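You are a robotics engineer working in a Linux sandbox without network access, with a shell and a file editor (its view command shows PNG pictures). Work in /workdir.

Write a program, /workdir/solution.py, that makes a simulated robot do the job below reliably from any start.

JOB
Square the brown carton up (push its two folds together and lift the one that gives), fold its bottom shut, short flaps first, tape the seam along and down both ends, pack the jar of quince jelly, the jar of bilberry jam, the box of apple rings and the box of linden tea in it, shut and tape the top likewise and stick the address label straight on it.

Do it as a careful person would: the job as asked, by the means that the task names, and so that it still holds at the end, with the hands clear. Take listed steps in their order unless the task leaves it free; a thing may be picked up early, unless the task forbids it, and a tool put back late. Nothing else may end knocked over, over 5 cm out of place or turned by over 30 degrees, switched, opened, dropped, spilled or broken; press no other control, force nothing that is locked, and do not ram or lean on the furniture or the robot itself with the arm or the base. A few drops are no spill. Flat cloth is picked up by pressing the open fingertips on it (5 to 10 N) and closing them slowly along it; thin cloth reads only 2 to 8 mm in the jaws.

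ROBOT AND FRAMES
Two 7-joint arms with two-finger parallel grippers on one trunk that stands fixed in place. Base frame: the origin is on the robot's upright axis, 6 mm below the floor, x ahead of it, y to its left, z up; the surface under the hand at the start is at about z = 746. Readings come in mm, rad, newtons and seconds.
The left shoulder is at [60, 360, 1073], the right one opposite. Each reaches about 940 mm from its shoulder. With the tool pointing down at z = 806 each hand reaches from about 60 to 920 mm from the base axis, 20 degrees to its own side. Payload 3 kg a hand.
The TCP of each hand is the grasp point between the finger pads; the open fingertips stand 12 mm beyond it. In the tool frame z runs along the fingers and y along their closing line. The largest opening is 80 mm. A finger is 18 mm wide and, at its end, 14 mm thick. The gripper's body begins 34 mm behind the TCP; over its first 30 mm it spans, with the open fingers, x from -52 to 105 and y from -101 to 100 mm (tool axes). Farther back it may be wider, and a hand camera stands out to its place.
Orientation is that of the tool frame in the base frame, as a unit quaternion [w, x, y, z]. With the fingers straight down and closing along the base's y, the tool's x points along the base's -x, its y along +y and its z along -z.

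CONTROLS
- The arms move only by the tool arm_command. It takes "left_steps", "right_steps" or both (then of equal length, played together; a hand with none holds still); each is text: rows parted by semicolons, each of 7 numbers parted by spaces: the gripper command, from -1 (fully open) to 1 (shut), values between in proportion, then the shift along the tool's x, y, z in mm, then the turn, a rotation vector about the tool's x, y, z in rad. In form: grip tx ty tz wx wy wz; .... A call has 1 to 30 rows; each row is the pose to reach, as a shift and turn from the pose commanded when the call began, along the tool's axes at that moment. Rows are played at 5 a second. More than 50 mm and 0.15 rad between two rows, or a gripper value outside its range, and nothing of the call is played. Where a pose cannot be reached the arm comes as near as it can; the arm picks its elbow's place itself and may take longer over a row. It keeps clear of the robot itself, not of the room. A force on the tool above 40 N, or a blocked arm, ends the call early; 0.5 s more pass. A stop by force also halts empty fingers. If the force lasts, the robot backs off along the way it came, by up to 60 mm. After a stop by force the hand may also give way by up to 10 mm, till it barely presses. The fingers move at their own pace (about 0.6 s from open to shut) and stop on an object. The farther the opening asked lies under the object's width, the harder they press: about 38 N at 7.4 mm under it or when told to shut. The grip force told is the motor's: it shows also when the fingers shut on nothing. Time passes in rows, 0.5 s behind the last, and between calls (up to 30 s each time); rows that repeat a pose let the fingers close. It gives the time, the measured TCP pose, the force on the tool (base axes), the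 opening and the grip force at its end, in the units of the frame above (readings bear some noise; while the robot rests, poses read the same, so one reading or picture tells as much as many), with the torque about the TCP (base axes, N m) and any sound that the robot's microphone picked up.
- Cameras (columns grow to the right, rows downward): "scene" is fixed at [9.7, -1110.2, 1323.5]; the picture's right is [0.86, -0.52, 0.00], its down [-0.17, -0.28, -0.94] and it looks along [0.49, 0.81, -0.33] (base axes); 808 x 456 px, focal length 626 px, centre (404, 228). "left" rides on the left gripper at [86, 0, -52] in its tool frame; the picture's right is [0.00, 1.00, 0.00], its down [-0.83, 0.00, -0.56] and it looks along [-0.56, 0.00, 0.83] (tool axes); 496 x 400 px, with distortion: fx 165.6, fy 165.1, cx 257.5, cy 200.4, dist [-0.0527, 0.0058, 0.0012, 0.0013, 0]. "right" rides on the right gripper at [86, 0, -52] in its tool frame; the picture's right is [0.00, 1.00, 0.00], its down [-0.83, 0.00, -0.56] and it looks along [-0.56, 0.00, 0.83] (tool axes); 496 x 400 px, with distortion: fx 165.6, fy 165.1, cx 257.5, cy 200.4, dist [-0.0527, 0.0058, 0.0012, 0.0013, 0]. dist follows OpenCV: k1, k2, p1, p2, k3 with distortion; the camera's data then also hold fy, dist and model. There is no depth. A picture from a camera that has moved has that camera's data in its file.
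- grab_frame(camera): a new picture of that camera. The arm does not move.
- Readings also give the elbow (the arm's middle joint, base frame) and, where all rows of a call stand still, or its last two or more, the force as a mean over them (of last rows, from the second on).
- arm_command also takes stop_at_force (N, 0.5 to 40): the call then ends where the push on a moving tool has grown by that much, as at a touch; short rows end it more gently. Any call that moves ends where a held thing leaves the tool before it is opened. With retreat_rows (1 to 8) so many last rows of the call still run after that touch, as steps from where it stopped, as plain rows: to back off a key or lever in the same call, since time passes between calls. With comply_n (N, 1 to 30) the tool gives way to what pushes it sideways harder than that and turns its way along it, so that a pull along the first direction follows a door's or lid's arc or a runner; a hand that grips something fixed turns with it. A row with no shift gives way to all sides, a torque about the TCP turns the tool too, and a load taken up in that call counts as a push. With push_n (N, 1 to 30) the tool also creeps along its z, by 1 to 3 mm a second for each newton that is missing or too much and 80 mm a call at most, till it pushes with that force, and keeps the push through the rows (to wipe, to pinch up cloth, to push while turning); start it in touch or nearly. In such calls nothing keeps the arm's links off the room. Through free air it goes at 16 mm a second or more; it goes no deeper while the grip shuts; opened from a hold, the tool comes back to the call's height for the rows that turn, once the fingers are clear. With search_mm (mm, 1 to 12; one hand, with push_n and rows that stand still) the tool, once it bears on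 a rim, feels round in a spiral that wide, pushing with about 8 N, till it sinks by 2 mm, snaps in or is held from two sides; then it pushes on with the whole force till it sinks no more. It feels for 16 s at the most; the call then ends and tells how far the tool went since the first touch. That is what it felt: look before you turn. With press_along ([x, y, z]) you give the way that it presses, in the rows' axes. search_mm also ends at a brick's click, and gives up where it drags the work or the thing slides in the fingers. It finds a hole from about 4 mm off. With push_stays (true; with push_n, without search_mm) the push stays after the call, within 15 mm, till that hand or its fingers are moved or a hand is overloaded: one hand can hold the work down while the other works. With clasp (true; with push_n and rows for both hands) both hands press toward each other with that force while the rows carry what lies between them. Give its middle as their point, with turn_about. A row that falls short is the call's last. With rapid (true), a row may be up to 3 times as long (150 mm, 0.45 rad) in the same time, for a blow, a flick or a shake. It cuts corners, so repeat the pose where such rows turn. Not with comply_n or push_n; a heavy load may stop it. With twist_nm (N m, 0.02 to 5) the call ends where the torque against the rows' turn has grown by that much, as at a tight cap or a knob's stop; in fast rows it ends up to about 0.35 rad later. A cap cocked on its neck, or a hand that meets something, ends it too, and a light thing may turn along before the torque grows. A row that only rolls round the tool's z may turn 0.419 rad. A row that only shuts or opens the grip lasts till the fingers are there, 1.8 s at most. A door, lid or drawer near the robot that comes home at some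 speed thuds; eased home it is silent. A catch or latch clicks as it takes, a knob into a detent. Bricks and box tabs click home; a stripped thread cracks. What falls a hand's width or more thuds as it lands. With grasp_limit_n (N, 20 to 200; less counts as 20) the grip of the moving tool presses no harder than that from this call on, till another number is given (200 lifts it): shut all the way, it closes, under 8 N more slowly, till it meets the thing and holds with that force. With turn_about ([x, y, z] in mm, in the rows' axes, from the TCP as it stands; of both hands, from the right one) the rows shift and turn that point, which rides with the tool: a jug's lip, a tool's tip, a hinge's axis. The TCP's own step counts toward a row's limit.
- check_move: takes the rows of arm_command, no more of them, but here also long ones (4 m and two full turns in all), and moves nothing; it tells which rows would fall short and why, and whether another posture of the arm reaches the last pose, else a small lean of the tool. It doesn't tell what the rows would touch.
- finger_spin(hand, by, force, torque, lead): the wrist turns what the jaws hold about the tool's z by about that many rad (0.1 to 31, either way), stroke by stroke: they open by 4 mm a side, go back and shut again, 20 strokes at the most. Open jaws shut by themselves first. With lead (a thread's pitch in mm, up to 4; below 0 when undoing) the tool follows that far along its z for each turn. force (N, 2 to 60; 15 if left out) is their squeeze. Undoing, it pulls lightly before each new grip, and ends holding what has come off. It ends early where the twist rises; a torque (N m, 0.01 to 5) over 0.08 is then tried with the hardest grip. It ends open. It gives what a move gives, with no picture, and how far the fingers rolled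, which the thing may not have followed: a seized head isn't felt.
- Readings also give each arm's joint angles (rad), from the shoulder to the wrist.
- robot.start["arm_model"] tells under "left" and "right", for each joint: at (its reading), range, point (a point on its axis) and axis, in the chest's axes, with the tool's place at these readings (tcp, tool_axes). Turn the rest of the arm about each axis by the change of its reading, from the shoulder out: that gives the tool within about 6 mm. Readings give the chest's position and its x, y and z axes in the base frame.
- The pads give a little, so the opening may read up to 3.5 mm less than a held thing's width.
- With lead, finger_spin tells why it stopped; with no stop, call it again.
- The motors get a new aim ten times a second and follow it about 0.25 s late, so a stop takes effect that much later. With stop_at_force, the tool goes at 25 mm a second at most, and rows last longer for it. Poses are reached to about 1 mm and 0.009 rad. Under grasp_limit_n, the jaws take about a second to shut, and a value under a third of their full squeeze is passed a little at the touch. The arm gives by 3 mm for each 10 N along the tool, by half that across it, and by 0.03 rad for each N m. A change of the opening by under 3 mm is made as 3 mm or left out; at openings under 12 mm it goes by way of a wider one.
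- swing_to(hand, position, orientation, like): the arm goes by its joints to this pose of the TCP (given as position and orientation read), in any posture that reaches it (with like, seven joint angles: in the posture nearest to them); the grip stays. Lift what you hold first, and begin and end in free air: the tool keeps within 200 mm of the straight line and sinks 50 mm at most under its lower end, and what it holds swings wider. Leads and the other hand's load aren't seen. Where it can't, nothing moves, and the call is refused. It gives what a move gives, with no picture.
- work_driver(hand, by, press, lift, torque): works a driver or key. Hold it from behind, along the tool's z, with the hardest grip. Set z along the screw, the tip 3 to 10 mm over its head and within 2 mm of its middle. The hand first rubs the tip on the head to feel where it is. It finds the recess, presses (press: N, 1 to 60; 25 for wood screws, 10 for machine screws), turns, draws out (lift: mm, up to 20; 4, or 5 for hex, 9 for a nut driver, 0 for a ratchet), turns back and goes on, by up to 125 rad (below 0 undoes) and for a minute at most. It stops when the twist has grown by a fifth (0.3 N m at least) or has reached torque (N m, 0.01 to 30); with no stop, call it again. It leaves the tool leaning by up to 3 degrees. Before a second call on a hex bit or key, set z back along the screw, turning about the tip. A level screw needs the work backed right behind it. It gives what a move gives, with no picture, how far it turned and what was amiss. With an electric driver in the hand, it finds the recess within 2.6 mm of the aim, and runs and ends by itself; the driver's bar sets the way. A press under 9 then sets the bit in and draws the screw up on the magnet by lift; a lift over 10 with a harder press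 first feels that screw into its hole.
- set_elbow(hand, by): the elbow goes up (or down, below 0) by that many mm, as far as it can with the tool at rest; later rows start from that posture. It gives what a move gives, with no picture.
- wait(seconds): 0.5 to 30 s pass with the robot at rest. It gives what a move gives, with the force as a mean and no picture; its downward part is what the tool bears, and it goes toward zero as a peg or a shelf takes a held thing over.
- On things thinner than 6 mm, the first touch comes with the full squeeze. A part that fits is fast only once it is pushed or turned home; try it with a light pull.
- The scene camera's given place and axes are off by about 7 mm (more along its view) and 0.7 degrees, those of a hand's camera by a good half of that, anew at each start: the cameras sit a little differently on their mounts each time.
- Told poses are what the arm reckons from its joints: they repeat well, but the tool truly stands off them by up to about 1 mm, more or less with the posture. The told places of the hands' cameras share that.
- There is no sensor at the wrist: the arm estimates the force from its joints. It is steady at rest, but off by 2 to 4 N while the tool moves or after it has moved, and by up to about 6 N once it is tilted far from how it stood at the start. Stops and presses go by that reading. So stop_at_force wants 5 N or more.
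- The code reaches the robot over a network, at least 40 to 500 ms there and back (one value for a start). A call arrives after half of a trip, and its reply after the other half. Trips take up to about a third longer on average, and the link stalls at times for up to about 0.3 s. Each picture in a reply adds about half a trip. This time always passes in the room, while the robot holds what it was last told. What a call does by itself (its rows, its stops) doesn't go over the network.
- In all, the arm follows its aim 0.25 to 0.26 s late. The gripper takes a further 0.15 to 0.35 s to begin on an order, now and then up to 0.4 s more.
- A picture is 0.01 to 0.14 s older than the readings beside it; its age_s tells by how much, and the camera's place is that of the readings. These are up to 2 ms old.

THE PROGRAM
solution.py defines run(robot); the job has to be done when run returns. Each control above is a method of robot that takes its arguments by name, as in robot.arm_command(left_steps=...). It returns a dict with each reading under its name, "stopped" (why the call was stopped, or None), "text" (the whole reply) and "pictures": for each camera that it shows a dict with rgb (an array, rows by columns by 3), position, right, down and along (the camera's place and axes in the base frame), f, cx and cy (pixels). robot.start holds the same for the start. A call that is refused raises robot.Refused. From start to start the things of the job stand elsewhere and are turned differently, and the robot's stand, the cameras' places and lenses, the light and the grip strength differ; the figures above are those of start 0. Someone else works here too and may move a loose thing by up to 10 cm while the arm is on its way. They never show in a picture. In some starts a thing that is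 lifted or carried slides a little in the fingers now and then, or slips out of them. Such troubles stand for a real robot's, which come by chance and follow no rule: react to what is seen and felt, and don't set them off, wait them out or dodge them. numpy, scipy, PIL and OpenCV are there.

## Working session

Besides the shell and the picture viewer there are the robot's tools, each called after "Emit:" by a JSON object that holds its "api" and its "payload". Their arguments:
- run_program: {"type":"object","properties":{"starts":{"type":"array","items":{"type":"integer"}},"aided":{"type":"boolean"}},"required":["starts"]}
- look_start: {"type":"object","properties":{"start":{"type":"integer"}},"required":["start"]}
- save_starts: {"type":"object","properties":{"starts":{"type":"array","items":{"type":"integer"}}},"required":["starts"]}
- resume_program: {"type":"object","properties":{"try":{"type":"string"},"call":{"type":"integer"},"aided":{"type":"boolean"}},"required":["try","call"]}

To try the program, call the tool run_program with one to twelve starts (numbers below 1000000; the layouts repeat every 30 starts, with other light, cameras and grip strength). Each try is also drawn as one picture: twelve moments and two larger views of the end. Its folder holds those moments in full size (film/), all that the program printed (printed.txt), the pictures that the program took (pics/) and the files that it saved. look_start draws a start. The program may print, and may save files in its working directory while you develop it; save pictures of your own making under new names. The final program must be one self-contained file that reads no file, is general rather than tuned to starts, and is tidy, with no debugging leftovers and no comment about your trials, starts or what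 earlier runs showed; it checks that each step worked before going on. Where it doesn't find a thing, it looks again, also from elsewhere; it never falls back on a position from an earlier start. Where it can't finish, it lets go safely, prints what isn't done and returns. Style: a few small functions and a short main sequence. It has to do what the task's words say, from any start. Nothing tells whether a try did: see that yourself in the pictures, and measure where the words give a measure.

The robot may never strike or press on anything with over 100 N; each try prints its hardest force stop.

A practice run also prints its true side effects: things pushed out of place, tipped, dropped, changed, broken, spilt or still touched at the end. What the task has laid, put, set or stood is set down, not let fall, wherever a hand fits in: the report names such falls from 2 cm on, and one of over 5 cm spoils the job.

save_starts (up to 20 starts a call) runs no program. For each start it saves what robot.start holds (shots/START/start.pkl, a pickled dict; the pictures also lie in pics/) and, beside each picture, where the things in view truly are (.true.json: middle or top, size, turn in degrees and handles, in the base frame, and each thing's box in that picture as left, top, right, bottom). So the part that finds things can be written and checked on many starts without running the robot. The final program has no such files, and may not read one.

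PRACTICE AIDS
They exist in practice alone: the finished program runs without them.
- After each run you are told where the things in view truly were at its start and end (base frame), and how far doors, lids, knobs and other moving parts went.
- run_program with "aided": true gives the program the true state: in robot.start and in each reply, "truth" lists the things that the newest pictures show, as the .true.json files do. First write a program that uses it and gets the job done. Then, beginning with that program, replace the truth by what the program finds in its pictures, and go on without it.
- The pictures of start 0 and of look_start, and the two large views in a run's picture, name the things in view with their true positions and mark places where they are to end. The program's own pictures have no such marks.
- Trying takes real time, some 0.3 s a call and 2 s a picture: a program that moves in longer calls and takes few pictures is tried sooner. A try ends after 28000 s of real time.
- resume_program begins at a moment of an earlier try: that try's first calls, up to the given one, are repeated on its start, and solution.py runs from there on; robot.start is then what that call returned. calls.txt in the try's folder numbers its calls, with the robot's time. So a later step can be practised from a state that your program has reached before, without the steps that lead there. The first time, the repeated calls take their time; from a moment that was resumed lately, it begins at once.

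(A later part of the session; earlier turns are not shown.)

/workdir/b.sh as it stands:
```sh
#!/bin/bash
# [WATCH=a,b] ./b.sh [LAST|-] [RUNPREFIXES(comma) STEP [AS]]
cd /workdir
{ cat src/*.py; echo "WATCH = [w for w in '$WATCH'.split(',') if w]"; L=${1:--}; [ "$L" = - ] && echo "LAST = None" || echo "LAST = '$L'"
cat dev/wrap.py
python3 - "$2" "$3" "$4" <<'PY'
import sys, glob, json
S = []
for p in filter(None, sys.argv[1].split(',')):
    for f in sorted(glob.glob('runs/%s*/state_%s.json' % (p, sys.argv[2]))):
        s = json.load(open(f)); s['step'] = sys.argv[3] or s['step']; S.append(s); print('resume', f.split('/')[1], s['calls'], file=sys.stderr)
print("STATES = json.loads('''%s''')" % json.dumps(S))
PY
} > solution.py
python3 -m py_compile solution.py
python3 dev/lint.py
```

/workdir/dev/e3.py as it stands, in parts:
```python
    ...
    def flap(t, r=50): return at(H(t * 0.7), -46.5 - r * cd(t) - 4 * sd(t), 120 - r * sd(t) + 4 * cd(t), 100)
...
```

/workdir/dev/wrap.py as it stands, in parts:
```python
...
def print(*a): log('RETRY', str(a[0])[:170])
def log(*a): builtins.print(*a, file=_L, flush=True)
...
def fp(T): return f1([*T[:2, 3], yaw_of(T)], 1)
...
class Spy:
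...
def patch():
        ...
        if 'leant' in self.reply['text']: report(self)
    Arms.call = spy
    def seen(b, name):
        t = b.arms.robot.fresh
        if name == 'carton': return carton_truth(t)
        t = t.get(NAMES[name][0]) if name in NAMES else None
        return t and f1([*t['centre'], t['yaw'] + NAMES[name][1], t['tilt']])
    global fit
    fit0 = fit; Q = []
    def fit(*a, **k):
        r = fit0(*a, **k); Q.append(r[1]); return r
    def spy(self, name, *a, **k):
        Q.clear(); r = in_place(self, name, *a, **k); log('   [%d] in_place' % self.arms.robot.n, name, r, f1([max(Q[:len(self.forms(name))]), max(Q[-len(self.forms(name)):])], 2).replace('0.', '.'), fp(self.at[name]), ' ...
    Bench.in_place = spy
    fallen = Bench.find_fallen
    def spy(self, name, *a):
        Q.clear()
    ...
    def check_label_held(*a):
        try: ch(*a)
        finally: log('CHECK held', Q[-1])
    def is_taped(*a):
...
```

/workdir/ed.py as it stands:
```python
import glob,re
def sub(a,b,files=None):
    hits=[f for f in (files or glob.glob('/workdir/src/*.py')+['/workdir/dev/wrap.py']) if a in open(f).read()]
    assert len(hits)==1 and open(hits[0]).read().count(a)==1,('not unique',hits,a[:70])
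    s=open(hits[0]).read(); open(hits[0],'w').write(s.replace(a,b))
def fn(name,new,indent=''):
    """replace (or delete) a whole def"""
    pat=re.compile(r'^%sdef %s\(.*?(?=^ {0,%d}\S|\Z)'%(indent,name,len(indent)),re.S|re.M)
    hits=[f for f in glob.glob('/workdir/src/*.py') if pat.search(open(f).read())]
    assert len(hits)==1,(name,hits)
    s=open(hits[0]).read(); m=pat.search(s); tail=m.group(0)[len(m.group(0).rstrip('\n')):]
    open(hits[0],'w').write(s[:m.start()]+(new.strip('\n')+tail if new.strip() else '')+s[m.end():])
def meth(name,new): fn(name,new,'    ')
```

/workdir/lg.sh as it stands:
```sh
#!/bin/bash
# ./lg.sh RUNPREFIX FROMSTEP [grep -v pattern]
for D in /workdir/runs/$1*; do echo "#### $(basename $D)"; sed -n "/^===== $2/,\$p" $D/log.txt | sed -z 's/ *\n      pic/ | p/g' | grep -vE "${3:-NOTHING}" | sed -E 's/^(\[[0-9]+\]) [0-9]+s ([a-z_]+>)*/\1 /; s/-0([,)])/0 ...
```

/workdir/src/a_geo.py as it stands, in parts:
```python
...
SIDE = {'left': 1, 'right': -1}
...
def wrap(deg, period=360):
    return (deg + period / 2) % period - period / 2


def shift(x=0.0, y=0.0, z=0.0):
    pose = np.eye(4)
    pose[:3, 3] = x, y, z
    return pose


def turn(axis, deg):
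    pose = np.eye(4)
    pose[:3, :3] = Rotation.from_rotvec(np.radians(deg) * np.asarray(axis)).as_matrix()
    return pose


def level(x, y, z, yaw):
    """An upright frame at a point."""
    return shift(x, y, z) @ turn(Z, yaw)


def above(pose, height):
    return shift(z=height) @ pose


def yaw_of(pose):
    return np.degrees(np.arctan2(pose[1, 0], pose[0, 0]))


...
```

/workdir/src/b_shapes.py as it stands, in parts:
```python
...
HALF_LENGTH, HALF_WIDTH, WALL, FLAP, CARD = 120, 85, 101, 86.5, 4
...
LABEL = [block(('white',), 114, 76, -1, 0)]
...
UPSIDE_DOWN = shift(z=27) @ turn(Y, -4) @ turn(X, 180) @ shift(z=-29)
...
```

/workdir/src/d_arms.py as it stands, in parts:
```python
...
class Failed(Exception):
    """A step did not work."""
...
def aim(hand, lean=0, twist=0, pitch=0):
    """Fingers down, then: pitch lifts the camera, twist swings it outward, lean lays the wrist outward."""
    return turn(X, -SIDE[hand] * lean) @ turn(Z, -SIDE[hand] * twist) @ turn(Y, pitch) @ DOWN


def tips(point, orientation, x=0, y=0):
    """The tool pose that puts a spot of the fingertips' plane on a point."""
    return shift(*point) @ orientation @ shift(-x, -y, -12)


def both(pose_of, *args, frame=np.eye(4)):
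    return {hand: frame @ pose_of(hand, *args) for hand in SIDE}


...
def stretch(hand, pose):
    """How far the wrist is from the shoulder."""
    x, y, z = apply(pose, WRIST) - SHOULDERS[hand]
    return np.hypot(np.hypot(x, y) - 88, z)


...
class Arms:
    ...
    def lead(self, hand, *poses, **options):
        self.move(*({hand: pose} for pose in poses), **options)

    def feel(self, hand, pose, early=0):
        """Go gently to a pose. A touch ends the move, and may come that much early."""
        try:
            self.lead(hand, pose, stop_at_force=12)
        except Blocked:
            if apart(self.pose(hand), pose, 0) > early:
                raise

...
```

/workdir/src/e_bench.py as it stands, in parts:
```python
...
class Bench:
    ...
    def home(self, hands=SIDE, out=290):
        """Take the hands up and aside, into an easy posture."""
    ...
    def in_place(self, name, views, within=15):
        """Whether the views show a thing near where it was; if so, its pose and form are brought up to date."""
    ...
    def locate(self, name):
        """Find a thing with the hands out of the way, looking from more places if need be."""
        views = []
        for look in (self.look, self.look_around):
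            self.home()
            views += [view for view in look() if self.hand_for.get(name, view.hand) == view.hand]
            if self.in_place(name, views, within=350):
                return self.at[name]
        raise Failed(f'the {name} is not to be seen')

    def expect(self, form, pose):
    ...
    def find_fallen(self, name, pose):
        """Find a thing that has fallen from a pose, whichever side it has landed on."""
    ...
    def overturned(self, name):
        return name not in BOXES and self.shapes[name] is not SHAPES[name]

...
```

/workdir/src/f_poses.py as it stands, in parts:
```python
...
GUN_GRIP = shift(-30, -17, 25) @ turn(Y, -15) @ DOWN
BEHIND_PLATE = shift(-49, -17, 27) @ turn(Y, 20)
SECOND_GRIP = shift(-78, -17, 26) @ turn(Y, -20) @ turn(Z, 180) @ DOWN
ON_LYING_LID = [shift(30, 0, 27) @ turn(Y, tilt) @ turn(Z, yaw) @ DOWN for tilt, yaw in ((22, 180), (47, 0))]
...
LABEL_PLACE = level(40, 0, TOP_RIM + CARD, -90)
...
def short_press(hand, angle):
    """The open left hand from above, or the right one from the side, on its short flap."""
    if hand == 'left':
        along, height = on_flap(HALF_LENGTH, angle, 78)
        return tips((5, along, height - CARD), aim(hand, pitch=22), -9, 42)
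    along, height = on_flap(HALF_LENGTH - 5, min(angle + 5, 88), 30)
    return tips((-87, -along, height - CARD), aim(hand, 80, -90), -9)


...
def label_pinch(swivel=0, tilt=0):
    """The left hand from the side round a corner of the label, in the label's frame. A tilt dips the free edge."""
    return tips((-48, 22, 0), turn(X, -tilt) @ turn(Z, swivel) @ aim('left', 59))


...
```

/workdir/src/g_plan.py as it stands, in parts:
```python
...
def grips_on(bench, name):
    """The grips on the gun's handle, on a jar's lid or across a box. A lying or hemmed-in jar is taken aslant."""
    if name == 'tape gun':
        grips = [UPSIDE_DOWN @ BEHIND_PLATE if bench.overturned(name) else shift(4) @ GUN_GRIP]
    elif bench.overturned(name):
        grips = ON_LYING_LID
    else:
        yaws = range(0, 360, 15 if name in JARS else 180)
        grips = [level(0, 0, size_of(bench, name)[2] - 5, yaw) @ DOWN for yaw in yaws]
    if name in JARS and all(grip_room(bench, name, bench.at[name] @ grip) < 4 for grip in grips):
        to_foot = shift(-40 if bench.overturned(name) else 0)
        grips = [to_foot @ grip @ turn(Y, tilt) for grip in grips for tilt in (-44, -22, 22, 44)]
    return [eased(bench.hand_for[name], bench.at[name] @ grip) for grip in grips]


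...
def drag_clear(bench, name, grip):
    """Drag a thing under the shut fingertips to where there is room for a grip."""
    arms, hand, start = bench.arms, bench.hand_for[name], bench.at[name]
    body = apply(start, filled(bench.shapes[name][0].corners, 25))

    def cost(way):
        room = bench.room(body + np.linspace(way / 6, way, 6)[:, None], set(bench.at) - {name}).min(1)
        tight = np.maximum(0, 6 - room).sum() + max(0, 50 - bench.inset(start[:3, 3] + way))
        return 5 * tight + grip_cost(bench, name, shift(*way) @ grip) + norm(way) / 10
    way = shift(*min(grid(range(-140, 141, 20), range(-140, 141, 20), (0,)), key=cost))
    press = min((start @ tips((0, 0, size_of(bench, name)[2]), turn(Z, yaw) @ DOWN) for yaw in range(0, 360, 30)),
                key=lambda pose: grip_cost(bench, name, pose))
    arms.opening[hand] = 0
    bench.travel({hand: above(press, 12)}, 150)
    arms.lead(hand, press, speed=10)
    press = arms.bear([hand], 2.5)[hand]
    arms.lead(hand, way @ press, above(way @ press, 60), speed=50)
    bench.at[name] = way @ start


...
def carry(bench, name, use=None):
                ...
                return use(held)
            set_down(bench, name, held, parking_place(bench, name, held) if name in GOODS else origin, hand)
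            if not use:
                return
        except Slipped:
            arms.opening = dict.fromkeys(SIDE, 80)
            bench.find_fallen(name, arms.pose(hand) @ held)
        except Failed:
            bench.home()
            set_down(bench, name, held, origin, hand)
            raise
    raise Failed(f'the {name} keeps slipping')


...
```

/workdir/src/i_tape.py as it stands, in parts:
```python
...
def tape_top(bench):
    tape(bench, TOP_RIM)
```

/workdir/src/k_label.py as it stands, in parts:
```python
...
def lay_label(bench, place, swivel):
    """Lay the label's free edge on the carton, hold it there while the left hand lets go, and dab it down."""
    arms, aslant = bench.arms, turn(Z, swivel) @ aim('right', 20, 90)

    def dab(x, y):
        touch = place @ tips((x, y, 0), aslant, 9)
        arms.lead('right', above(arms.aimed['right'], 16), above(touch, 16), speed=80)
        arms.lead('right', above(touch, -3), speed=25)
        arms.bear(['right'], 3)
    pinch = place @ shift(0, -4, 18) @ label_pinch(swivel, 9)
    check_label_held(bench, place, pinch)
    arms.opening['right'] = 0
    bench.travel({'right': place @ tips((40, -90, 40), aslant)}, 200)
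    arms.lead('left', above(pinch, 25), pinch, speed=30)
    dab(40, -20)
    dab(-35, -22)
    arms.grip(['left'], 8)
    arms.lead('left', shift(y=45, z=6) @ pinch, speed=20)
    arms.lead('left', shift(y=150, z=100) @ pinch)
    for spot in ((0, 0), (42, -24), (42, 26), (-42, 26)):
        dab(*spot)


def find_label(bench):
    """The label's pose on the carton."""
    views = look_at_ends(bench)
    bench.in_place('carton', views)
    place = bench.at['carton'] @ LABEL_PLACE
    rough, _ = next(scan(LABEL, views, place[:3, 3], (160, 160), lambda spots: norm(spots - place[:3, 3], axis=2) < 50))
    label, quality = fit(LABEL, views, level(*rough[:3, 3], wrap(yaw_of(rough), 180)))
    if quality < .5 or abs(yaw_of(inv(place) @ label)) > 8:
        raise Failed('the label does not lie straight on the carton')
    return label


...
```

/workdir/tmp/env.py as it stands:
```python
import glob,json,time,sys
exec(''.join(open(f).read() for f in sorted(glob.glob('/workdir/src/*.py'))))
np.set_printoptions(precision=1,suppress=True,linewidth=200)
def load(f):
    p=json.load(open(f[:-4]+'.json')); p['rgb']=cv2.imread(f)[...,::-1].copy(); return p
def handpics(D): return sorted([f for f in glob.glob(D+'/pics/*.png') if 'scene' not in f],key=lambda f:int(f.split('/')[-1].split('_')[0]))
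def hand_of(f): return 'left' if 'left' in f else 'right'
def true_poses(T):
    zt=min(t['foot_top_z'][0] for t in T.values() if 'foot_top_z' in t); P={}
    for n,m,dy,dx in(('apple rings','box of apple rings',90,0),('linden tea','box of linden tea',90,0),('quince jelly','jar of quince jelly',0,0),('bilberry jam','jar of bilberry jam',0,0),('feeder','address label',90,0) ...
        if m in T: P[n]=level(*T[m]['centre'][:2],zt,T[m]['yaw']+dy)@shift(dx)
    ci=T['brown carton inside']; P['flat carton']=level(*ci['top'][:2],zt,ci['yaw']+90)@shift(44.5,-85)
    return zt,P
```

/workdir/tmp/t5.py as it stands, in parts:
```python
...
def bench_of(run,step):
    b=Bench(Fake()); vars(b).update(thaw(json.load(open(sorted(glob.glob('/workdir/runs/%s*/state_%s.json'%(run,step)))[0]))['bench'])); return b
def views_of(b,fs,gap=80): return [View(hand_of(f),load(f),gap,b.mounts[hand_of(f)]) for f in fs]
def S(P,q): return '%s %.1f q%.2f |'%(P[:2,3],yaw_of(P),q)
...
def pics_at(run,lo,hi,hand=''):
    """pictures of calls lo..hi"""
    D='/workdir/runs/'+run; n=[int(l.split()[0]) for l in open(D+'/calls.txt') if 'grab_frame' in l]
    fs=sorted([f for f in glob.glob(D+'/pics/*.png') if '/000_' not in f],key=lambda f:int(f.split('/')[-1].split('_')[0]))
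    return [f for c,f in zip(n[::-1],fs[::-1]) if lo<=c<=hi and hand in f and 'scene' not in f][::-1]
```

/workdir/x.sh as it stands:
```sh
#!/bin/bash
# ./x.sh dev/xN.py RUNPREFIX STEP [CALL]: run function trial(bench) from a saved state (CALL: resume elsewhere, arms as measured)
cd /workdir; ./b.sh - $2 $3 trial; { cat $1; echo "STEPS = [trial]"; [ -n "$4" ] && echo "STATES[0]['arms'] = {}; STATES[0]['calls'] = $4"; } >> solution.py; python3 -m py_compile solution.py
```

```bash
cd /workdir && python3 - <<'E'
from ed import *
sub("""        return tips((5, along, height - CARD), aim(hand, pitch=22), -9, 42)""",
"""        return tips((5, along, height - CARD), aim(hand, np.interp(angle, (72, 92), (15, 0)), pitch=22), -9, 42)""")
sub('''"""The open left hand from above, or the right one from the side, on its short flap."""''','''"""The right hand from the side on its short flap, or the open left one from above, at last astride both."""''')
sub("BEHIND_PLATE = shift(-49, -17, 27) @ turn(Y, 20)\nSECOND_GRIP = shift(-78,","BEHIND_PLATE = [shift(-51, -17, 27) @ turn(Y, 8) @ turn(Z, roll) for roll in (0, 180)]\nSECOND_GRIP = shift(-80,")
sub("grips = [UPSIDE_DOWN @ BEHIND_PLATE if bench.overturned(name) else shift(4) @ GUN_GRIP]","grips = [UPSIDE_DOWN @ grip for grip in BEHIND_PLATE] if bench.overturned(name) else [shift(4) @ GUN_GRIP]")
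meth('locate','''
    def locate(self, name, lost=False):
        """Find a thing with the hands out of the way; if it is lost or has moved, look from many places."""
        views = []
        for look, within in ((self.look, -1 if lost else 60), (self.look_around, 350)):
            self.home()
            views += [view for view in look() if self.hand_for.get(name, view.hand) == view.hand]
            if self.in_place(name, views, within):
                return self.at[name]
        raise Failed(f'the {name} is not to be seen')
''')
sub("""                return self.at[name]
            self.locate(name)
""","""                return self.at[name]
            self.locate(name, lost=True)
""")
sub("log('CHECK held', Q[-1])","log('CHECK held', Q[-1], fp(inv(a[1]) @ P[-1]))")
sub("fit0 = fit; Q = []","fit0 = fit; Q = []; P = []")
sub("Q.append(r[1]); return r","Q.append(r[1]); P[:] = [r[0]]; return r")
E
WATCH=lay_label,take_label,dab ./b.sh - 086_start57,086_start81 stick_label;  W=200 ./lg.sh 086_start78 make_room | sed -n '/drag_clear/,$p' | head -14
```

```text
[65] drag_clear:948 L(489,274,798) g0 
[66] creep:542 L(488,275,798) e(0,0,2) F(0,-2,5) g0 
[67] drag_clear:950 L(419,205,798) g10 ## stopped in row 12 (left hand): the force on the tool passed its limit at 40 N (the readings are from after the stop); the commanded pose is now the measured o
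 q [[0.426, 0.208, -0.016, 2.733, 0.005, 0.201, 0.585], [0.115, -0.408, 0.049, 2.473, 0.024, 1.073, 0.148]]
[68] grip:512 L(419,205,798) g32 
[69] let_go:514 L(418,205,868) g32 
 [74] see linden tea True (.00,.88) (425.8,207.9,-50.1) true (424,209,768,130,0)
[75] travel:978 L(425,208,865) g80 
 [76] see linden tea True (.60,.58) (425.8,208.3,-50.3) true (424,209,768,130,0)
[77] travel:947 L(426,209,809) g0 
[78] drag_clear:948 L(426,208,798) g0 
[79] creep:542 L(426,208,798) e(0,0,2) F(-3,-1,8) g0 
[80] drag_clear:950 L(407,208,856) g0 
[81] travel:978 L(406,208,865) g80 resume 086_start57 559
resume 086_start81 545
```

Emit:
{"api": "resume_program", "payload": {"try": "086_start57", "call": 559, "aided": true}}

```text
start 57: the program ran to its end; ended at 1360 s after 115 calls; force stops 0; side effects: none; picture: runs/088_start57/film.png
truly, at the start (base frame, mm): jar of quince jelly middle [572.0, 381.0, 776.0], turned 12.0 degrees; brown carton inside top [616.0, 38.0, 834.0], turned -91.0 degrees; jar of bilberry jam middle [439.0, -158.0, 776.0], turned 94.0 degrees; box of apple rings middle [740.0, -323.0, 765.0], turned -144.0 degrees; box of linden tea middle [469.0, 52.0, 763.0], turned 103.0 degrees; address label middle [769.0, 268.0, 820.0], turned -133.0 degrees; brown carton back bottom flap middle [563.0, -131.0, 757.0], turned to 0.0 degrees (shut 90.0, open 0.0); brown carton right bottom flap middle [566.0, -166.0, 750.0], turned to -0.0 degrees (shut 90.0, open 0.0); brown carton back wall middle [657.0, -133.0, 757.0], turned to 178.0 degrees (shut 90.0, open 0.0); brown carton right wall middle [656.0, -168.0, 750.0], turned to 2.0 degrees (shut 90.0, open 0.0); brown carton right top flap middle [746.0, -170.0, 750.0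], turned to -0.0 degrees (shut 90.0, open 0.0); brown carton back top flap middle [751.0, -135.0, 757.0], turned to 0.0 degrees (shut 90.0, open 0.0); brown carton left bottom flap middle [572.0, 74.0, 754.0], turned to 0.0 degrees (shut 90.0, open 0.0); brown carton front bottom flap middle [567.0, 39.0, 747.0], turned to 0.0 degrees (shut 90.0, open 0.0); brown carton left wall middle [662.0, 72.0, 754.0], turned to 2.0 degrees (shut 90.0, open 0.0); label feeder middle [788.0, 251.0, 783.0], turned -133.0 degrees
truly, at the end (base frame, mm): brown carton middle [560.0, 87.0, 797.0], turned 0.0 degrees; address label middle [554.0, 37.0, 850.0], turned -95.0 degrees; brown carton front top flap middle [560.0, 44.0, 848.0], turned to 89.8 degrees (shut 90.0, open 0.0); brown carton back top flap middle [566.0, -43.0, 848.0], turned to 89.8 degrees (shut 90.0, open 0.0); brown carton back wall middle [566.0, -86.0, 798.0], turned to 92.3 degrees (shut 90.0, open 0.0); brown carton left top flap middle [484.0, 2.0, 844.0], turned to 89.7 degrees (shut 90.0, open 0.0); brown carton left wall middle [441.0, 1.0, 798.0], turned to 87.7 degrees (shut 90.0, open 0.0); brown carton back bottom flap middle [566.0, -43.0, 747.0], turned to 90.0 degrees (shut 90.0, open 0.0); blue tape gun middle [654.0, -507.0, 774.0], turned 12.0 degrees; label feeder middle [788.0, 251.0, 783.0], turned -133.0 degrees
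truly, parts that move: brown carton back bottom flap turns from 90 (shut) to 0 (open) degrees: 0 at the start, -1.5 to 90.3 on the way, 90 at the end; brown carton right bottom flap turns from 90 (shut) to 0 (open) degrees: -0 at the start, -0 to 93.3 on the way, 89.7 at the end; brown carton back wall turns from 90 (shut) to 0 (open) degrees: 178 at the start, 85 to 178 on the way, 92.3 at the end; brown carton right wall turns from 90 (shut) to 0 (open) degrees: 2 at the start, 2 to 95 on the way, 87.7 at the end; brown carton right top flap turns from 90 (shut) to 0 (open) degrees: -0 at the start, -0 to 92.4 on the way, 89.7 at the end; brown carton back top flap turns from 90 (shut) to 0 (open) degrees: 0 at the start, -0.1 to 90.3 on the way, 89.8 at the end; brown carton left bottom flap turns from 90 (shut) to 0 (open) degrees: 0 at the start, 0 to 90 on the way, 89.7 at the end; brown carton front bottom flap turns from 90 (shut) to 0 (open) degrees: 0 at the start, -2.5 to 90.3 on the way, 90 at the end
```

```bash
cd /workdir && W=200 ./lg.sh 088 stick_label | sed -n '/see feeder/,$p' | sed -E 's/ (B |S |T |fb=90 |bb=90 |[lr]t=90 |[fb]t=90 |w=88 )+/ /g' | head -40
```

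```text
 [585] see feeder True (.76,.76) (770.7,268.7,-42.8) true (769,268,820,-43,0)
[586] take_label:1426 L(782,360,832) g40 | p 587 c(562.5,1.5,797.0) yaw-90 label(769,268,820,-133,0,820,821)
[588] take_label:1427 L(752,328,826) g40 | p 589 c(562.5,1.5,797.0) yaw-90 label(769,268,820,-133,0,820,821)
[590] grip:1428 L(752,327,833) e(0,-1,6) F(-1,0,12) g4 | p 591 c(562.5,1.5,797.0) yaw-90 label(769,267,827,-133,0,820,835)
[592] take_label:1429 L(744,334,917) g0 | p 593 c(562.5,1.5,797.0) yaw-90 label(761,290,877,-143,45,834,921)
[594] travel:1435 L(505,70,916) g0 
[595] travel:1436 R(619,22,1093) g80 
CHECK held 0.55 (-13.4,-6.1,1.4)
[597] travel:1453 R(602,-51,904) g0 | p 598 c(562.5,1.5,797.5) yaw-90 label(550,39,885,-99,34,850,919)
[599] lay_label:1454 L(505,70,876) g0 | p 600 c(563.0,0.5,797.5) yaw-90 label(556,37,865,-93,11,850,879)
[601] dab:1447 R(597,25,884) g0 | p 602 c(563.0,0.5,797.5) yaw-90 label(555,37,865,-93,11,850,879)
[603] dab:1448 R(597,26,865) g0 | p 604 c(563.0,0.5,797.5) yaw-90 label(556,37,865,-92,13,850,879)
[605] creep:542 R(597,26,865) e(0,0,3) F(0,0,8) g0 | p 606 c(563.0,0.5,797.5) yaw-90
[607] dab:1447 R(522,23,884) g0 | p 608 c(563.0,0.5,797.5) yaw-90 label(556,36,865,-93,11,850,879)
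[609] dab:1448 R(522,24,869) e(0,0,4) F(-2,-2,10) g0 | p 610 c(563.0,0.5,797.5) yaw-90 label(555,33,865,-100,24,850,879)
[611] creep:542 R(522,24,869) e(0,0,3) F(-1,-1,9) g0 | p 612 c(563.0,0.5,797.5) yaw-90
[613] grip:1457 L(505,69,876) g8 | p 614 c(563.0,0.5,797.5) yaw-90 label(554,33,865,-97,28,850,880)
[615] lay_label:1458 L(505,114,882) g7 | p 616 c(563.0,0.5,797.5) yaw-90 label(554,37,850,-95,0,850,851)
[617] lay_label:1459 L(505,220,976) g7 | p 618 c(563.0,0.5,797.5) yaw-90 label(554,37,850,-95,0,850,851)
[619] dab:1447 R(557,46,884) g0 | p 620 c(563.0,0.5,797.5) yaw-90 label(554,37,850,-95,0,850,851)
[621] dab:1448 R(557,46,865) g0 | p 622 c(563.0,0.5,797.5) yaw-90 label(554,37,850,-95,0,850,851)
[623] creep:542 R(557,46,865) e(0,0,3) F(-2,-2,7) g0 | p 624 c(563.0,0.5,797.5) yaw-90
[625] dab:1447 R(599,22,884) g0 | p 626 c(563.0,0.5,797.5) yaw-90 label(554,37,850,-95,0,850,851)
[627] dab:1448 R(599,22,865) g0 | p 628 c(563.0,0.5,797.5) yaw-90 label(554,37,850,-95,0,850,851)
[629] creep:542 R(599,22,865) e(1,0,3) F(0,-2,6) g0 | p 630 c(563.0,0.5,797.5) yaw-90
[631] dab:1447 R(598,72,884) g0 | p 632 c(563.0,0.5,797.5) yaw-90 label(554,37,850,-95,0,850,851)
[633] dab:1448 R(599,72,865) g0 | p 634 c(563.0,0.5,797.5) yaw-90 label(554,37,850,-95,0,850,851)
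[635] creep:542 R(599,72,865) e(0,0,3) F(-1,-1,7) g0 | p 636 c(563.0,0.5,797.5) yaw-90
[637] dab:1447 R(515,72,884) g0 | p 638 c(563.0,0.5,797.5) yaw-90 label(554,37,850,-95,0,850,851)
[639] dab:1448 R(514,72,865) g0 | p 640 c(563.0,0.5,797.5) yaw-90 label(554,37,850,-95,0,850,851)
[641] creep:542 R(514,72,865) e(0,0,3) F(-1,-1,7) g0 | p 642 c(563.0,0.5,797.5) yaw-90
===== press_label call 645 t 1262.0
[646] travel:1321 L(409,2,940) g80 
[648] travel:1321 L(709,3,940) g80 
 [651] see carton True (.57,.57) (559.7,0.7,90.2) true 
CHECK label 0.78 (-2.9,-3.5,-6.0) true ['(-5.0)', 0]
[652] travel:1490 R(512,13,881) g0 
[653] press_label:1491 R(512,12,864) g0 
[654] creep:542 R(512,12,863) e(0,-1,3) F(-2,-2,7) g0 
[661] press_label:1493 R(518,70,872) g0 
```

```bash
cd /workdir && cat > tmp/t61.py <<'E'
from t5 import *
for D in sorted(glob.glob('/workdir/runs/0[789]*'))+sorted(glob.glob('/workdir/runs/1*')):
    L=open(D+'/log.txt').read()
    m=re.findall(r'in_place feeder True \S+ \(([^)]*)\) true \(([^)]*)\)',L); l=re.findall(r"CHECK label \S+ (\S+) true \['\(([^)]*)\)",L); z=re.findall(r'take_label>grip:\d+ L\(\S+,(\d+)\) (e\S+ F\S+ g\d+)',L)
    if not(m and l and z) or D.split('/')[-1]<sys.argv[1]: continue
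    x,y,yaw=map(float,m[-1][0].split(',')); top=float(m[-1][1].split(',')[2])-75.5
    beside=level(x,y,top+75.5,yaw)@shift(0,45,6)
    sw=next((a for a in range(0,50,5) if stretch('left',beside@label_pinch(a))<695),50)
    print(D.split('/')[-1],'sw',sw,'yaw',yaw,m[-1][1].split(',')[3],z[-1][1],l[-1],re.findall(r'CHECK held (.*)',L)[-1:],re.findall(r'CHECK gun .* (\S+)',L)[-1:])
E
cd tmp; python3 t61.py 070
```

```text
075_start31 sw 0 yaw 4.5 5 e(-0,-2,4) F(-1,-3,14) g0 ('(-10.0,2.8,1.2)', '0.0') ['0.6375'] ['34.4']
075_start35 sw 0 yaw 30.9 31 e(0,-1,5) F(-5,-2,13) g0 ('(-3.6,0.4,-0.7)', '0.0') ['0.625'] ['43.7']
075_start37 sw 0 yaw 7.2 7 e(0,-2,3) F(-1,-0,12) g0 ('(-5.3,3.0,0.4)', '0.0') ['0.625'] ['24.0']
075_start38 sw 0 yaw -25.3 -25 e(-1,-1,4) F(-5,-3,13) g0 ('(-4.0,3.0,0.8)', '2.0') ['0.625'] ['31.8']
075_start42 sw 0 yaw 10.0 10 e(0,-1,4) F(-2,-2,13) g0 ('(-4.4,3.1,-0.3)', '1.0') ['0.6375'] ['36.3']
082_start45 sw 0 yaw -14.7 -15 e(-1,-1,5) F(-9,-0,10) g0 ('(-2.8,3.0,1.7)', '2.0') ['0.625'] ['31.5']
082_start46 sw 0 yaw -16.9 -17 e(-1,-1,5) F(-7,-1,11) g0 ('(2.7,0.8,1.4)', '2.0') ['0.6'] ['25.9']
082_start49 sw 0 yaw 1.7 2 e(-0,-1,3) F(-6,-2,11) g0 ('(-5.6,-1.3,-0.3)', '1.0') ['0.6125'] ['22.9']
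082_start52 sw 0 yaw 25.7 26 e(-0,0,6) F(-3,2,16) g0 ('(-4.8,0.0,0.0)', '1.0') ['0.6125'] ['44.0']
082_start59 sw 25 yaw -22.4 -22 e(1,1,8) F(-5,4,17) g2 ('(-11.6,-7.8,-4.9)', '-4.0') ['0.55'] ['28.4']
082_start60 sw 0 yaw 1.3 2 e(0,-1,5) F(-7,-1,11) g0 ('(1.3,2.0,1.2)', '1.0') ['0.6'] ['36.8']
082_start64 sw 0 yaw 31.4 31 e(-0,-0,5) F(-4,-2,12) g0 ('(4.7,2.4,1.8)', '1.0') ['0.6625'] ['24.2']
082_start71 sw 0 yaw -21.8 -22 e(-0,-1,5) F(-6,-4,8) g0 ('(-1.0,1.7,-0.6)', '0.0') ['0.65'] ['31.1']
086_start46 sw 0 yaw -16.7 -17 e(-0,-1,6) F(-7,-1,9) g0 ('(2.8,1.8,0.7)', '1.0') ['0.6'] ['26.0']
086_start57 sw 35 yaw -42.8 -43 e(0,-1,6) F(-2,-2,12) g4 ('(-13.0,-3.9,-6.7)', '-6.0') ['0.5625'] ['23.1']
086_start63 sw 0 yaw 9.0 9 e(-0,-1,5) F(-6,-2,12) g0 ('(-4.3,1.3,0.7)', '1.0') ['0.625'] ['35.3']
086_start74 sw 0 yaw 29.8 30 e(-0,1,4) F(-3,3,11) g0 ('(-1.5,0.8,0.9)', '1.0') ['0.625'] ['24.5']
086_start77 sw 0 yaw 32.5 32 e(0,-1,4) F(-2,-2,9) g0 ('(-2.9,-0.7,-0.8)', '1.0') ['0.6375'] ['20.8']
086_start78 sw 0 yaw 4.8 5 e(0,-1,4) F(-4,-3,10) g0 ('(-2.4,1.5,-0.4)', '0.0') ['0.6125'] ['21.1']
086_start80 sw 0 yaw 8.0 8 e(0,-2,4) F(-1,-3,11) g0 ('(1.9,1.4,-0.1)', '1.0') ['0.6'] ['37.0']
086_start81 sw 0 yaw -4.9 -5 e(0,-1,4) F(-5,-1,11) g0 ('(-5.0,1.5,-4.2)', '-3.0') ['0.6125'] ['38.8']
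086_start83 sw 0 yaw -15.2 -15 e(-1,-1,4) F(-2,-2,8) g0 ('(6.8,2.0,-0.5)', '1.0') ['0.6125'] ['38.3']
086_start85 sw 0 yaw -27.0 -27 e(-1,-1,3) F(-6,-1,11) g0 ('(-9.4,2.1,-0.5)', '0.0') ['0.65'] ['21.0']
088_start57 sw 35 yaw -42.8 -43 e(0,-1,6) F(-1,-0,12) g4 ('(-7.1,-3.3,-6.0)', '-5.0') ['0.55 (-13.4,-6.1,1.4)'] []
```

```bash
cd /workdir && cat > tmp/t62.py <<'E'
from t5 import *
for D in sorted(glob.glob('/workdir/runs/08[26]*')):
    run=D.split('/')[-1]; L=open(D+'/log.txt').read()
    if 'CHECK label 0' not in L: continue
    L=L[L.index('===== stick_label'):]; l=re.findall(r"CHECK label \S+ (\S+) true \['\(([^)]*)\)",L)
    H=L[:L.index('CHECK held')]
    c=int(re.findall(r'^\[(\d+)\]',H,re.M)[-1])+1
    x,y,yaw=map(float,re.findall(r'in_place carton True \S+ \(([^)]*)\)',H)[-1].split(','))
    b=bench_of(run,'stick_label'); place=level(x,y,b.top,yaw)@LABEL_PLACE
    P,q=fit(LABEL,views_of(b,pics_at(run,c,c)),place@shift(0,-2,48)@turn(X,28))
    print(run,S(inv(place)@P,q),l[-1],yaw,re.findall(r'yaw-?\d+',L)[-3:])
E
cd tmp; python3 t62.py
```

```text
082_start45 [-0.7  0.4] 3.8 q0.62 | ('(-2.8,3.0,1.7)', '2.0') 91.5 ['yaw-90', 'yaw-90', 'yaw-90']
082_start46 [-0.3  0. ] 2.9 q0.57 | ('(2.7,0.8,1.4)', '2.0') 91.6 ['yaw-90', 'yaw-90', 'yaw-90']
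082_start49 [-1.2  1.2] 4.1 q0.62 | ('(-5.6,-1.3,-0.3)', '1.0') 90.7 ['yaw-90', 'yaw-90', 'yaw-90']
082_start52 [-0.9 -1.2] 2.8 q0.62 | ('(-4.8,0.0,0.0)', '1.0') 90.4 ['yaw-90', 'yaw-90', 'yaw-90']
082_start59 [-5.2 -6.2] -0.6 q0.56 | ('(-11.6,-7.8,-4.9)', '-4.0') 90.3 ['yaw-90', 'yaw-90', 'yaw-90']
082_start60 [-2.6  0.4] 3.2 q0.60 | ('(1.3,2.0,1.2)', '1.0') 90.3 ['yaw-90', 'yaw-90', 'yaw-90']
082_start64 [-1.1 -2.1] 4.3 q0.64 | ('(4.7,2.4,1.8)', '1.0') 90.3 ['yaw-90', 'yaw-90', 'yaw-90']
082_start71 [-1.5 -0.2] 3.4 q0.62 | ('(-1.0,1.7,-0.6)', '0.0') 90.6 ['yaw-89', 'yaw-89', 'yaw-89']
086_start46 [-0.3  0. ] 2.8 q0.60 | ('(2.8,1.8,0.7)', '1.0') 91.1 ['yaw-90', 'yaw-90', 'yaw-90']
086_start57 [-13.1  -4.9] 1.4 q0.54 | ('(-13.0,-3.9,-6.7)', '-6.0') 90.1 ['yaw-90', 'yaw-90', 'yaw-90']
086_start63 [-1.4  1. ] 4.2 q0.64 | ('(-4.3,1.3,0.7)', '1.0') 90.5 ['yaw-90', 'yaw-90', 'yaw-90']
086_start74 [-0.7 -0.7] 3.8 q0.62 | ('(-1.5,0.8,0.9)', '1.0') 90.6 ['yaw-90', 'yaw-90', 'yaw-90']
086_start77 [-1.5  1.1] 3.6 q0.64 | ('(-2.9,-0.7,-0.8)', '1.0') 89.9 ['yaw89', 'yaw89', 'yaw89']
086_start78 [-2.   1.6] 3.5 q0.62 | ('(-2.4,1.5,-0.4)', '0.0') 89.7 ['yaw-90', 'yaw-90', 'yaw-90']
086_start80 [0.  1.1] 3.0 q0.60 | ('(1.9,1.4,-0.1)', '1.0') 90.5 ['yaw-90', 'yaw-90', 'yaw-90']
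086_start81 [-4.9  0.2] 4.8 q0.64 | ('(-5.0,1.5,-4.2)', '-3.0') 89.9 ['yaw-89', 'yaw-89', 'yaw-90']
086_start83 [-0.5  1.1] 3.7 q0.60 | ('(6.8,2.0,-0.5)', '1.0') 90.5 ['yaw-90', 'yaw-90', 'yaw-90']
086_start85 [-1.1  0.7] 3.9 q0.64 | ('(-9.4,2.1,-0.5)', '0.0') 89.4 ['yaw-90', 'yaw-90', 'yaw-90']
```

Emit:
{"api": "resume_program", "payload": {"try": "086_start81", "call": 545, "aided": true}}

```text
start 81: the program ran to its end; ended at 1269 s after 115 calls; force stops 0; side effects: none; picture: runs/089_start81/film.png
truly, at the start (base frame, mm): brown carton middle [518.0, 54.0, 750.0], turned -95.0 degrees; jar of quince jelly middle [436.0, 308.0, 779.0], turned 138.0 degrees; brown carton inside top [474.0, 58.0, 837.0], turned -95.0 degrees; jar of bilberry jam middle [519.0, -285.0, 779.0], turned -165.0 degrees; box of apple rings middle [379.0, -296.0, 768.0], turned -99.0 degrees; box of linden tea middle [500.0, 223.0, 766.0], turned -88.0 degrees; address label middle [672.0, 272.0, 824.0], turned -95.0 degrees; brown carton back top flap middle [598.0, -123.0, 760.0], turned to 0.0 degrees (shut 90.0, open 0.0); label feeder middle [698.0, 270.0, 786.0], turned -95.0 degrees; brown carton right top flap middle [591.0, -158.0, 753.0], turned to -0.0 degrees (shut 90.0, open 0.0); brown carton back wall middle [504.0, -116.0, 760.0], turned to 178.0 degrees (shut 90.0, open 0.0); leaflet middle [894.0, -113.0, 881.0], turned -95.0 degrees; brown carton right wall middle [501.0, -151.0, 753.0], turned to 2.0 degrees (shut 90.0, open 0.0); brown carton left wall middle [521.0, 89.0, 757.0], turned to 2.0 degrees (shut 90.0, open 0.0); brown carton left bottom flap middle [432.0, 96.0, 757.0], turned to 0.0 degrees (shut 90.0, open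 0.0); brown carton front top flap middle [612.0, 46.0, 750.0], turned to 0.0 degrees (shut 90.0, open 0.0)
truly, at the end (base frame, mm): brown carton middle [500.0, 69.0, 801.0], turned 0.0 degrees; address label middle [504.0, 26.0, 853.0], turned -90.0 degrees; brown carton back top flap middle [507.0, -61.0, 852.0], turned to 89.9 degrees (shut 90.0, open 0.0); brown carton back wall middle [507.0, -105.0, 801.0], turned to 92.3 degrees (shut 90.0, open 0.0); blue tape gun middle [520.0, -439.0, 777.0], turned 1.0 degrees; brown carton front top flap middle [500.0, 26.0, 851.0], turned to 90.0 degrees (shut 90.0, open 0.0); brown carton left top flap middle [425.0, -17.0, 848.0], turned to 89.7 degrees (shut 90.0, open 0.0); brown carton right top flap middle [582.0, -19.0, 848.0], turned to 89.7 degrees (shut 90.0, open 0.0); label feeder middle [698.0, 270.0, 786.0], turned -95.0 degrees; brown carton left wall middle [382.0, -18.0, 801.0], turned to 87.7 degrees (shut 90.0, open 0.0); brown carton back bottom flap middle [507.0, -61.0, 750.0], turned to 90.0 degrees (shut 90.0, open 0.0); brown carton right wall middle [625.0, -18.0, 801.0], turned to 87.7 degrees (shut 90.0, open 0.0)
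truly, parts that move: brown carton back top flap turns from 90 (shut) to 0 (open) degrees: 0 at the start, -0.1 to 90.3 on the way, 89.9 at the end; brown carton right top flap turns from 90 (shut) to 0 (open) degrees: -0 at the start, -0 to 92.9 on the way, 89.7 at the end; brown carton back wall turns from 90 (shut) to 0 (open) degrees: 178 at the start, 85 to 178 on the way, 92.3 at the end; brown carton right wall turns from 90 (shut) to 0 (open) degrees: 2 at the start, 2 to 95 on the way, 87.7 at the end; brown carton left wall turns from 90 (shut) to 0 (open) degrees: 2 at the start, 2 to 95 on the way, 87.7 at the end; brown carton left bottom flap turns from 90 (shut) to 0 (open) degrees: 0 at the start, 0 to 90 on the way, 89.7 at the end; brown carton front top flap turns from 90 (shut) to 0 (open) degrees: 0 at the start, 0 to 90.3 on the way, 90 at the end; brown carton left top flap turns from 90 (shut) to 0 (open) degrees: 0 at the start, 0 to 91.6 on the way, 89.7 at the end
```

```bash
cd /workdir && W=200 ./lg.sh 089 stick_label | sed -n '/see feeder/,$p' | sed -E 's/ (B |S |T |fb=90 |bb=90 |[lr]t=90 |[fb]t=90 |w=88 )+/ /g; s/ c\([^)]*\) yaw\S+//' | head -20; grep 'CHECK label' runs/089*/log.txt; W=200 ./lg.sh 086_start81 stick_label | sed -n '/CHECK held/,$p' | head -12
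```

```text
 [571] see feeder True (.76,.76) (673.7,273.3,-4.9) true (672,272,824,-5,0)
[572] take_label:1426 L(632,354,835) g40 | p 573 label(672,272,824,-95,0,823,824)
[574] take_label:1427 L(629,309,829) g40 | p 575 label(672,272,824,-95,0,823,824)
[576] grip:1428 L(629,308,833) e(0,-1,4) F(-4,1,10) g0 | p 577 label(672,272,830,-95,0,823,837)
[578] take_label:1429 L(619,311,919) g0 | p 579 label(662,284,894,-94,40,863,925)
[580] travel:1435 L(457,53,919) g0 
[581] travel:1436 R(566,3,1096) g80 
CHECK held 0.65 (-4.1,-0.1,4.7)
[583] travel:1453 R(544,-71,907) g0 | p 584 label(502,27,896,-90,33,868,925)
[585] lay_label:1454 L(458,53,878) g0 | p 586 label(504,21,867,-90,20,853,882)
[587] dab:1447 R(545,8,886) g0 | p 588 label(504,21,867,-90,20,853,882)
[589] dab:1448 R(545,8,868) g0 | p 590 label(503,22,867,-90,24,853,882)
[591] creep:542 R(545,8,868) e(0,0,3) F(-3,1,6) g0 | p 592
[593] dab:1447 R(471,6,886) g0 | p 594 label(504,21,867,-90,20,853,882)
[595] dab:1448 R(470,7,868) g0 | p 596 label(504,19,873,-90,45,853,893)
[597] creep:542 R(470,7,868) e(0,0,3) F(-1,2,5) g0 | p 598
[599] grip:1457 L(458,53,879) g8 | p 600 label(504,20,871,-90,39,853,889)
[601] lay_label:1458 L(458,98,885) g8 | p 602 label(504,26,856,-90,5,853,859)
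[603] lay_label:1459 L(457,204,978) g8 | p 604 label(504,26,855,-90,3,853,857)
[605] dab:1447 R(506,28,886) g0 | p 606 label(504,26,853,-90,0,853,854)
CHECK label 0.85 (-4.7,2.8,-0.9) true ['(0.0)', 0]
CHECK label 0.75 (-4.4,2.7,-0.8) true ['(0.0)', 0]
CHECK held 0.6125
[579] travel:1453 R(546,-70,907) g0 
[580] lay_label:1454 L(457,53,879) g0 
[581] dab:1447 R(546,8,886) g0 
[582] dab:1448 R(546,8,868) g0 
[583] creep:542 R(546,8,868) e(0,0,3) F(-2,-1,6) g0 
[584] dab:1447 R(471,6,887) g0 
[585] dab:1448 R(471,6,868) g0 
[586] creep:542 R(471,7,868) e(0,1,3) F(-3,2,5) g0 
[587] grip:1457 L(457,53,879) g8 
[588] lay_label:1458 L(458,98,885) g8 
[589] lay_label:1459 L(457,203,979) g8 
```

```bash
cd /workdir && python3 - <<'E'
from ed import *
sub("""    arms.lead(hand, way @ press, above(way @ press, 60), speed=50)
    bench.at[name] = way @ start
""","""    arms.feel(hand, way @ press)
    arms.lead(hand, above(way @ press, 60), speed=50)
    bench.at[name] = way @ start
""")
sub("""    pinch = place @ shift(0, -4, 18) @ label_pinch(swivel, 9)
""","""    # In a swivelled hand the label sags aslant, and it turns back a little as it is flattened.
    pinch = place @ level(swivel / 5, -4, 18, swivel / 7) @ label_pinch(swivel, 9)
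""")
sub("""    if quality < .5 or abs(yaw_of(inv(place) @ label)) > 8:
        raise Failed('the label does not lie straight on the carton')
""","""    if quality < .5:
        raise Failed('the label is not on the carton')
""")
sub("""    bench.home()
    find_label(bench)
""","""    bench.home()
    if abs(wrap(yaw_of(find_label(bench)) - yaw_of(bench.at['carton']), 90)) > 8:
        raise Failed('the label does not lie straight')
""")
E
ls -t dev/x*.py | head -4; grep -l 'UPSIDE_DOWN\|turn_gun_over' dev/x*.py; sed -n '476,492p' runs/086_start86/calls.txt | tr '\n' ';'
cat > dev/x24.py <<'E'
def trial(bench):
    bench.arms.opening = dict.fromkeys(SIDE, 80)
    bench.at['carton'] = level(515.3, 64.3, bench.top, 96.5)
    bench.find_fallen('tape gun', level(530, -310, 0, 0))
    tape_top(bench)
E
WATCH=turn_gun_over ./x.sh dev/x24.py 086_start86 tape_top 481
```

```text
dev/x23.py
dev/x22.py
dev/x21.py
dev/x20.py
dev/x22.py
476 1044.4 s arm_command;477 1047.9 s arm_command;478 1049.8 s arm_command;479 1053.2 s arm_command;480 1054.2 s swing_to;481 1055.4 s swing_to;482 1055.7 s grab_frame;483 1056.1 s grab_frame;484 1058.1 s arm_command;485 1058.4 s grab_frame;486 1058.8 s grab_frame;487 1061.0 s arm_command;488 1061.3 s grab_frame;489 1061.8 s grab_frame;490 1064.4 s arm_command;491 1064.6 s grab_frame;492 1065.1 s grab_frame;resume 086_start86 439
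```

Emit:
{"api": "resume_program", "payload": {"try": "086_start86", "call": 481, "aided": true}}

```text
start 86: the program ran to its end; ended at 1784 s after 409 calls; force stops 0; side effects: none; picture: runs/090_start86/film.png
truly, at the start (base frame, mm): brown carton middle [434.0, 13.0, 751.0], turned -88.0 degrees; jar of quince jelly middle [273.0, 203.0, 780.0], turned -103.0 degrees; brown carton inside top [390.0, 11.0, 837.0], turned -88.0 degrees; jar of bilberry jam middle [502.0, -353.0, 780.0], turned -4.0 degrees; box of apple rings middle [337.0, -351.0, 769.0], turned -92.0 degrees; box of linden tea middle [331.0, 304.0, 767.0], turned 148.0 degrees; address label middle [561.0, 247.0, 824.0], turned -88.0 degrees; brown carton back top flap middle [534.0, -154.0, 760.0], turned to 0.0 degrees (shut 90.0, open 0.0); brown carton right top flap middle [531.0, -189.0, 754.0], turned to -0.0 degrees (shut 90.0, open 0.0); brown carton back wall middle [440.0, -157.0, 760.0], turned to 178.0 degrees (shut 90.0, open 0.0); brown carton right wall middle [441.0, -192.0, 754.0], turned to 2.0 degrees (shut 90.0, open 0.0); label feeder middle [587.0, 248.0, 786.0], turned -88.0 degrees; brown carton back bottom flap middle [346.0, -160.0, 760.0], turned to 0.0 degrees (shut 90.0, open 0.0); brown carton right bottom flap middle [352.0, -195.0, 754.0], turned to -0.0 degrees (shut 90.0, open 0.0); brown carton front top flap middle [528.0, 16.0, 751.0], turned to 0.0 degrees (shut 90.0, open 0.0); brown carton left top flap middle [523.0, 51.0, 757.0], turned to 0.0 degrees (shut 90.0, open 0.0)
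truly, at the end (base frame, mm): brown carton middle [504.0, 149.0, 801.0], turned 6.0 degrees; address label middle [561.0, 247.0, 824.0], turned -88.0 degrees; brown carton front top flap middle [508.0, 106.0, 852.0], turned to 89.4 degrees (shut 90.0, open 0.0); blue tape gun middle [466.0, -330.0, 778.0], turned -19.0 degrees; label feeder middle [587.0, 248.0, 786.0], turned -88.0 degrees; brown carton left top flap middle [438.0, 56.0, 848.0], turned to 89.7 degrees (shut 90.0, open 0.0); brown carton right top flap middle [595.0, 70.0, 848.0], turned to 89.7 degrees (shut 90.0, open 0.0); brown carton back top flap middle [525.0, 20.0, 852.0], turned to 89.4 degrees (shut 90.0, open 0.0); brown carton left wall middle [395.0, 49.0, 801.0], turned to 87.7 degrees (shut 90.0, open 0.0); brown carton back wall middle [529.0, -23.0, 801.0], turned to 92.3 degrees (shut 90.0, open 0.0)
truly, parts that move: brown carton back top flap turns from 90 (shut) to 0 (open) degrees: 0 at the start, -1.7 to 90.3 on the way, 89.4 at the end; brown carton right top flap turns from 90 (shut) to 0 (open) degrees: -0 at the start, -0 to 93 on the way, 89.7 at the end; brown carton back wall turns from 90 (shut) to 0 (open) degrees: 178 at the start, 85.4 to 178 on the way, 92.3 at the end; brown carton right wall turns from 90 (shut) to 0 (open) degrees: 2 at the start, 2 to 94.6 on the way, 87.7 at the end; brown carton back bottom flap turns from 90 (shut) to 0 (open) degrees: 0 at the start, -1.5 to 90.3 on the way, 90 at the end; brown carton right bottom flap turns from 90 (shut) to 0 (open) degrees: -0 at the start, -0 to 92.5 on the way, 89.7 at the end; brown carton front top flap turns from 90 (shut) to 0 (open) degrees: 0 at the start, -1.3 to 90.3 on the way, 89.4 at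 the end; brown carton left top flap turns from 90 (shut) to 0 (open) degrees: 0 at the start, 0 to 91.6 on the way, 89.7 at the end
```

```bash
cd /workdir && W=200 ./lg.sh 090 trial 'lay_tape|run_gun|creep' | sed -E 's/ (B |S |T |[fblr][bt]=[0-9]+ |w=88 )+/ /g; s/ c\([^)]*\) yaw\S+//' | head -56
```

```text
#### 090_start86
===== trial call 481 t 1055.4
CHECK fallen tape gun (0.24,0.59) True (309,125,65) (488.7,-290.6,12.8) true ['(489,-290,776,13,176)']
 [512] see carton True (.69,.70) (515.1,63.7,96.2) true
[513] travel:1161 L(515,264,1004) g80 R(516,-137,1004) g80 
 [515] see carton True (.53,.53) (516.4,63.6,96.0) true
[519] travel:979 R(435,-286,859) g80 
 [520] see tape gun True (.42,.50) (489.6,-288.4,13.0) true (489,-290,776,13,176)
[521] travel:960 R(420,-287,818) g42 
 [522] see tape gun True (.48,.48) (488.8,-289.8,12.5) true (489,-290,776,13,176)
[523] feel:500 R(419,-288,774) g42 
[524] grip:966 R(419,-288,774) g30 
[525] close_in:967 R(435,-284,774) g30 
[526] grip:968 R(435,-284,774) g22 
[527] carry:1051 R(435,-284,874) g22 
[528] travel:1026 L(470,252,1081) g80 R(439,-285,1078) g0 ## heard: thud | stopped in row 7 (right hand): the held thing left the tool; the commanded pose is now the measured one
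 q [[0.188, -0.431, 0.049, 2.51, 0.087, 0.979, 0.086], [0.248, -0.583, -0.084, 2.648, 0.059, 0.948, 0.031]]
CHECK fallen tape gun (0.25,0.45) True (309,125,65) (437.7,-242.0,7.2) true ['(439,-240,776,9,174)']
[555] travel:979 R(385,-232,859) g80 
 [556] see tape gun True (.46,.47) (433.1,-233.6,7.4) true (436,-234,776,8,174)
[557] travel:960 R(364,-225,818) g42 
 [558] see tape gun True (.47,.10) (435.3,-232.0,6.9) true (435,-235,776,8,176)
[559] feel:500 R(367,-224,774) g42 
[560] grip:966 R(367,-223,774) g30 
[561] close_in:967 R(382,-222,773) g30 
[562] grip:968 R(383,-221,773) g22 
[563] carry:1051 R(382,-222,873) g22 
[564] travel:1026 L(477,-220,1119) g80 R(477,-303,1059) g22 | p 565 gun(460,-291,1011,89,77)
[566] turn_gun_over:1027 L(477,-304,1088) g80 | p 567 gun(460,-291,1011,90,77)
[568] grip:1028 L(477,-304,1088) g22 | p 569 gun(460,-291,1011,90,77)
[570] grip:512 R(477,-303,1060) g44 | p 571 gun(460,-291,1010,89,77)
[572] let_go:514 R(477,-372,1069) g44 | p 573 gun(460,-291,1010,89,77)
[574] turn_gun_over:1034 R(477,-523,1069) g80 | p 575 gun(460,-291,1010,89,77)
[578] travel:994 L(379,-318,814) g22 
[579] feel:500 L(379,-319,783) g22 ## stopped in row 2 (left hand): the force on the tool changed by as much as was asked; the commanded pose now lies on the row's line, as far along as the tool got
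 q [[1.426, 0.96, -0.323, 1.497, -0.033, 0.49, -2.194], [0.021, -0.312, -0.445, 2.356, -0.152, 1.07, -0.333]]
[580] grip:512 L(379,-319,783) g44 
[581] let_go:514 L(356,-311,849) g44 | p 582 gun(460,-331,778,-20,0)
[586] travel:979 R(430,-337,858) g80 
 [587] see tape gun True (.53,.50) (458.1,-330.3,-19.5) true (460,-331,778,-20,0)
[588] travel:960 R(413,-332,818) g42 
 [589] see tape gun False (.25,.30) (458.1,-330.3,-19.5) true (460,-331,778,-20,0)
[590] grip:512 R(413,-332,818) g64 
[591] let_go:514 R(397,-326,886) g64 
 [596] see tape gun True (.69,.71) (458.8,-330.5,-19.6) true (460,-331,778,-20,0)
[597] travel:979 R(429,-338,858) g80 
 [598] see tape gun True (.53,.51) (458.2,-330.3,-19.6) true (460,-331,778,-20,0)
[599] travel:960 R(413,-333,818) g42 
 [600] see tape gun False (.21,.30) (458.2,-330.3,-19.6) true (460,-331,778,-20,0)
[601] grip:512 R(413,-332,818) g64 
[602] let_go:514 R(397,-326,886) g64 
 [607] see tape gun True (.70,.70) (459.0,-330.5,-19.5) true (460,-331,778,-20,0)
[608] travel:979 R(428,-338,858) g80 
 [609] see tape gun True (.51,.52) (457.8,-329.9,-19.4) true (460,-331,778,-20,0)
[610] travel:960 R(413,-332,819) g42 
 [611] see tape gun False (.22,.31) (457.8,-329.9,-19.4) true (460,-331,778,-20,0)
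```

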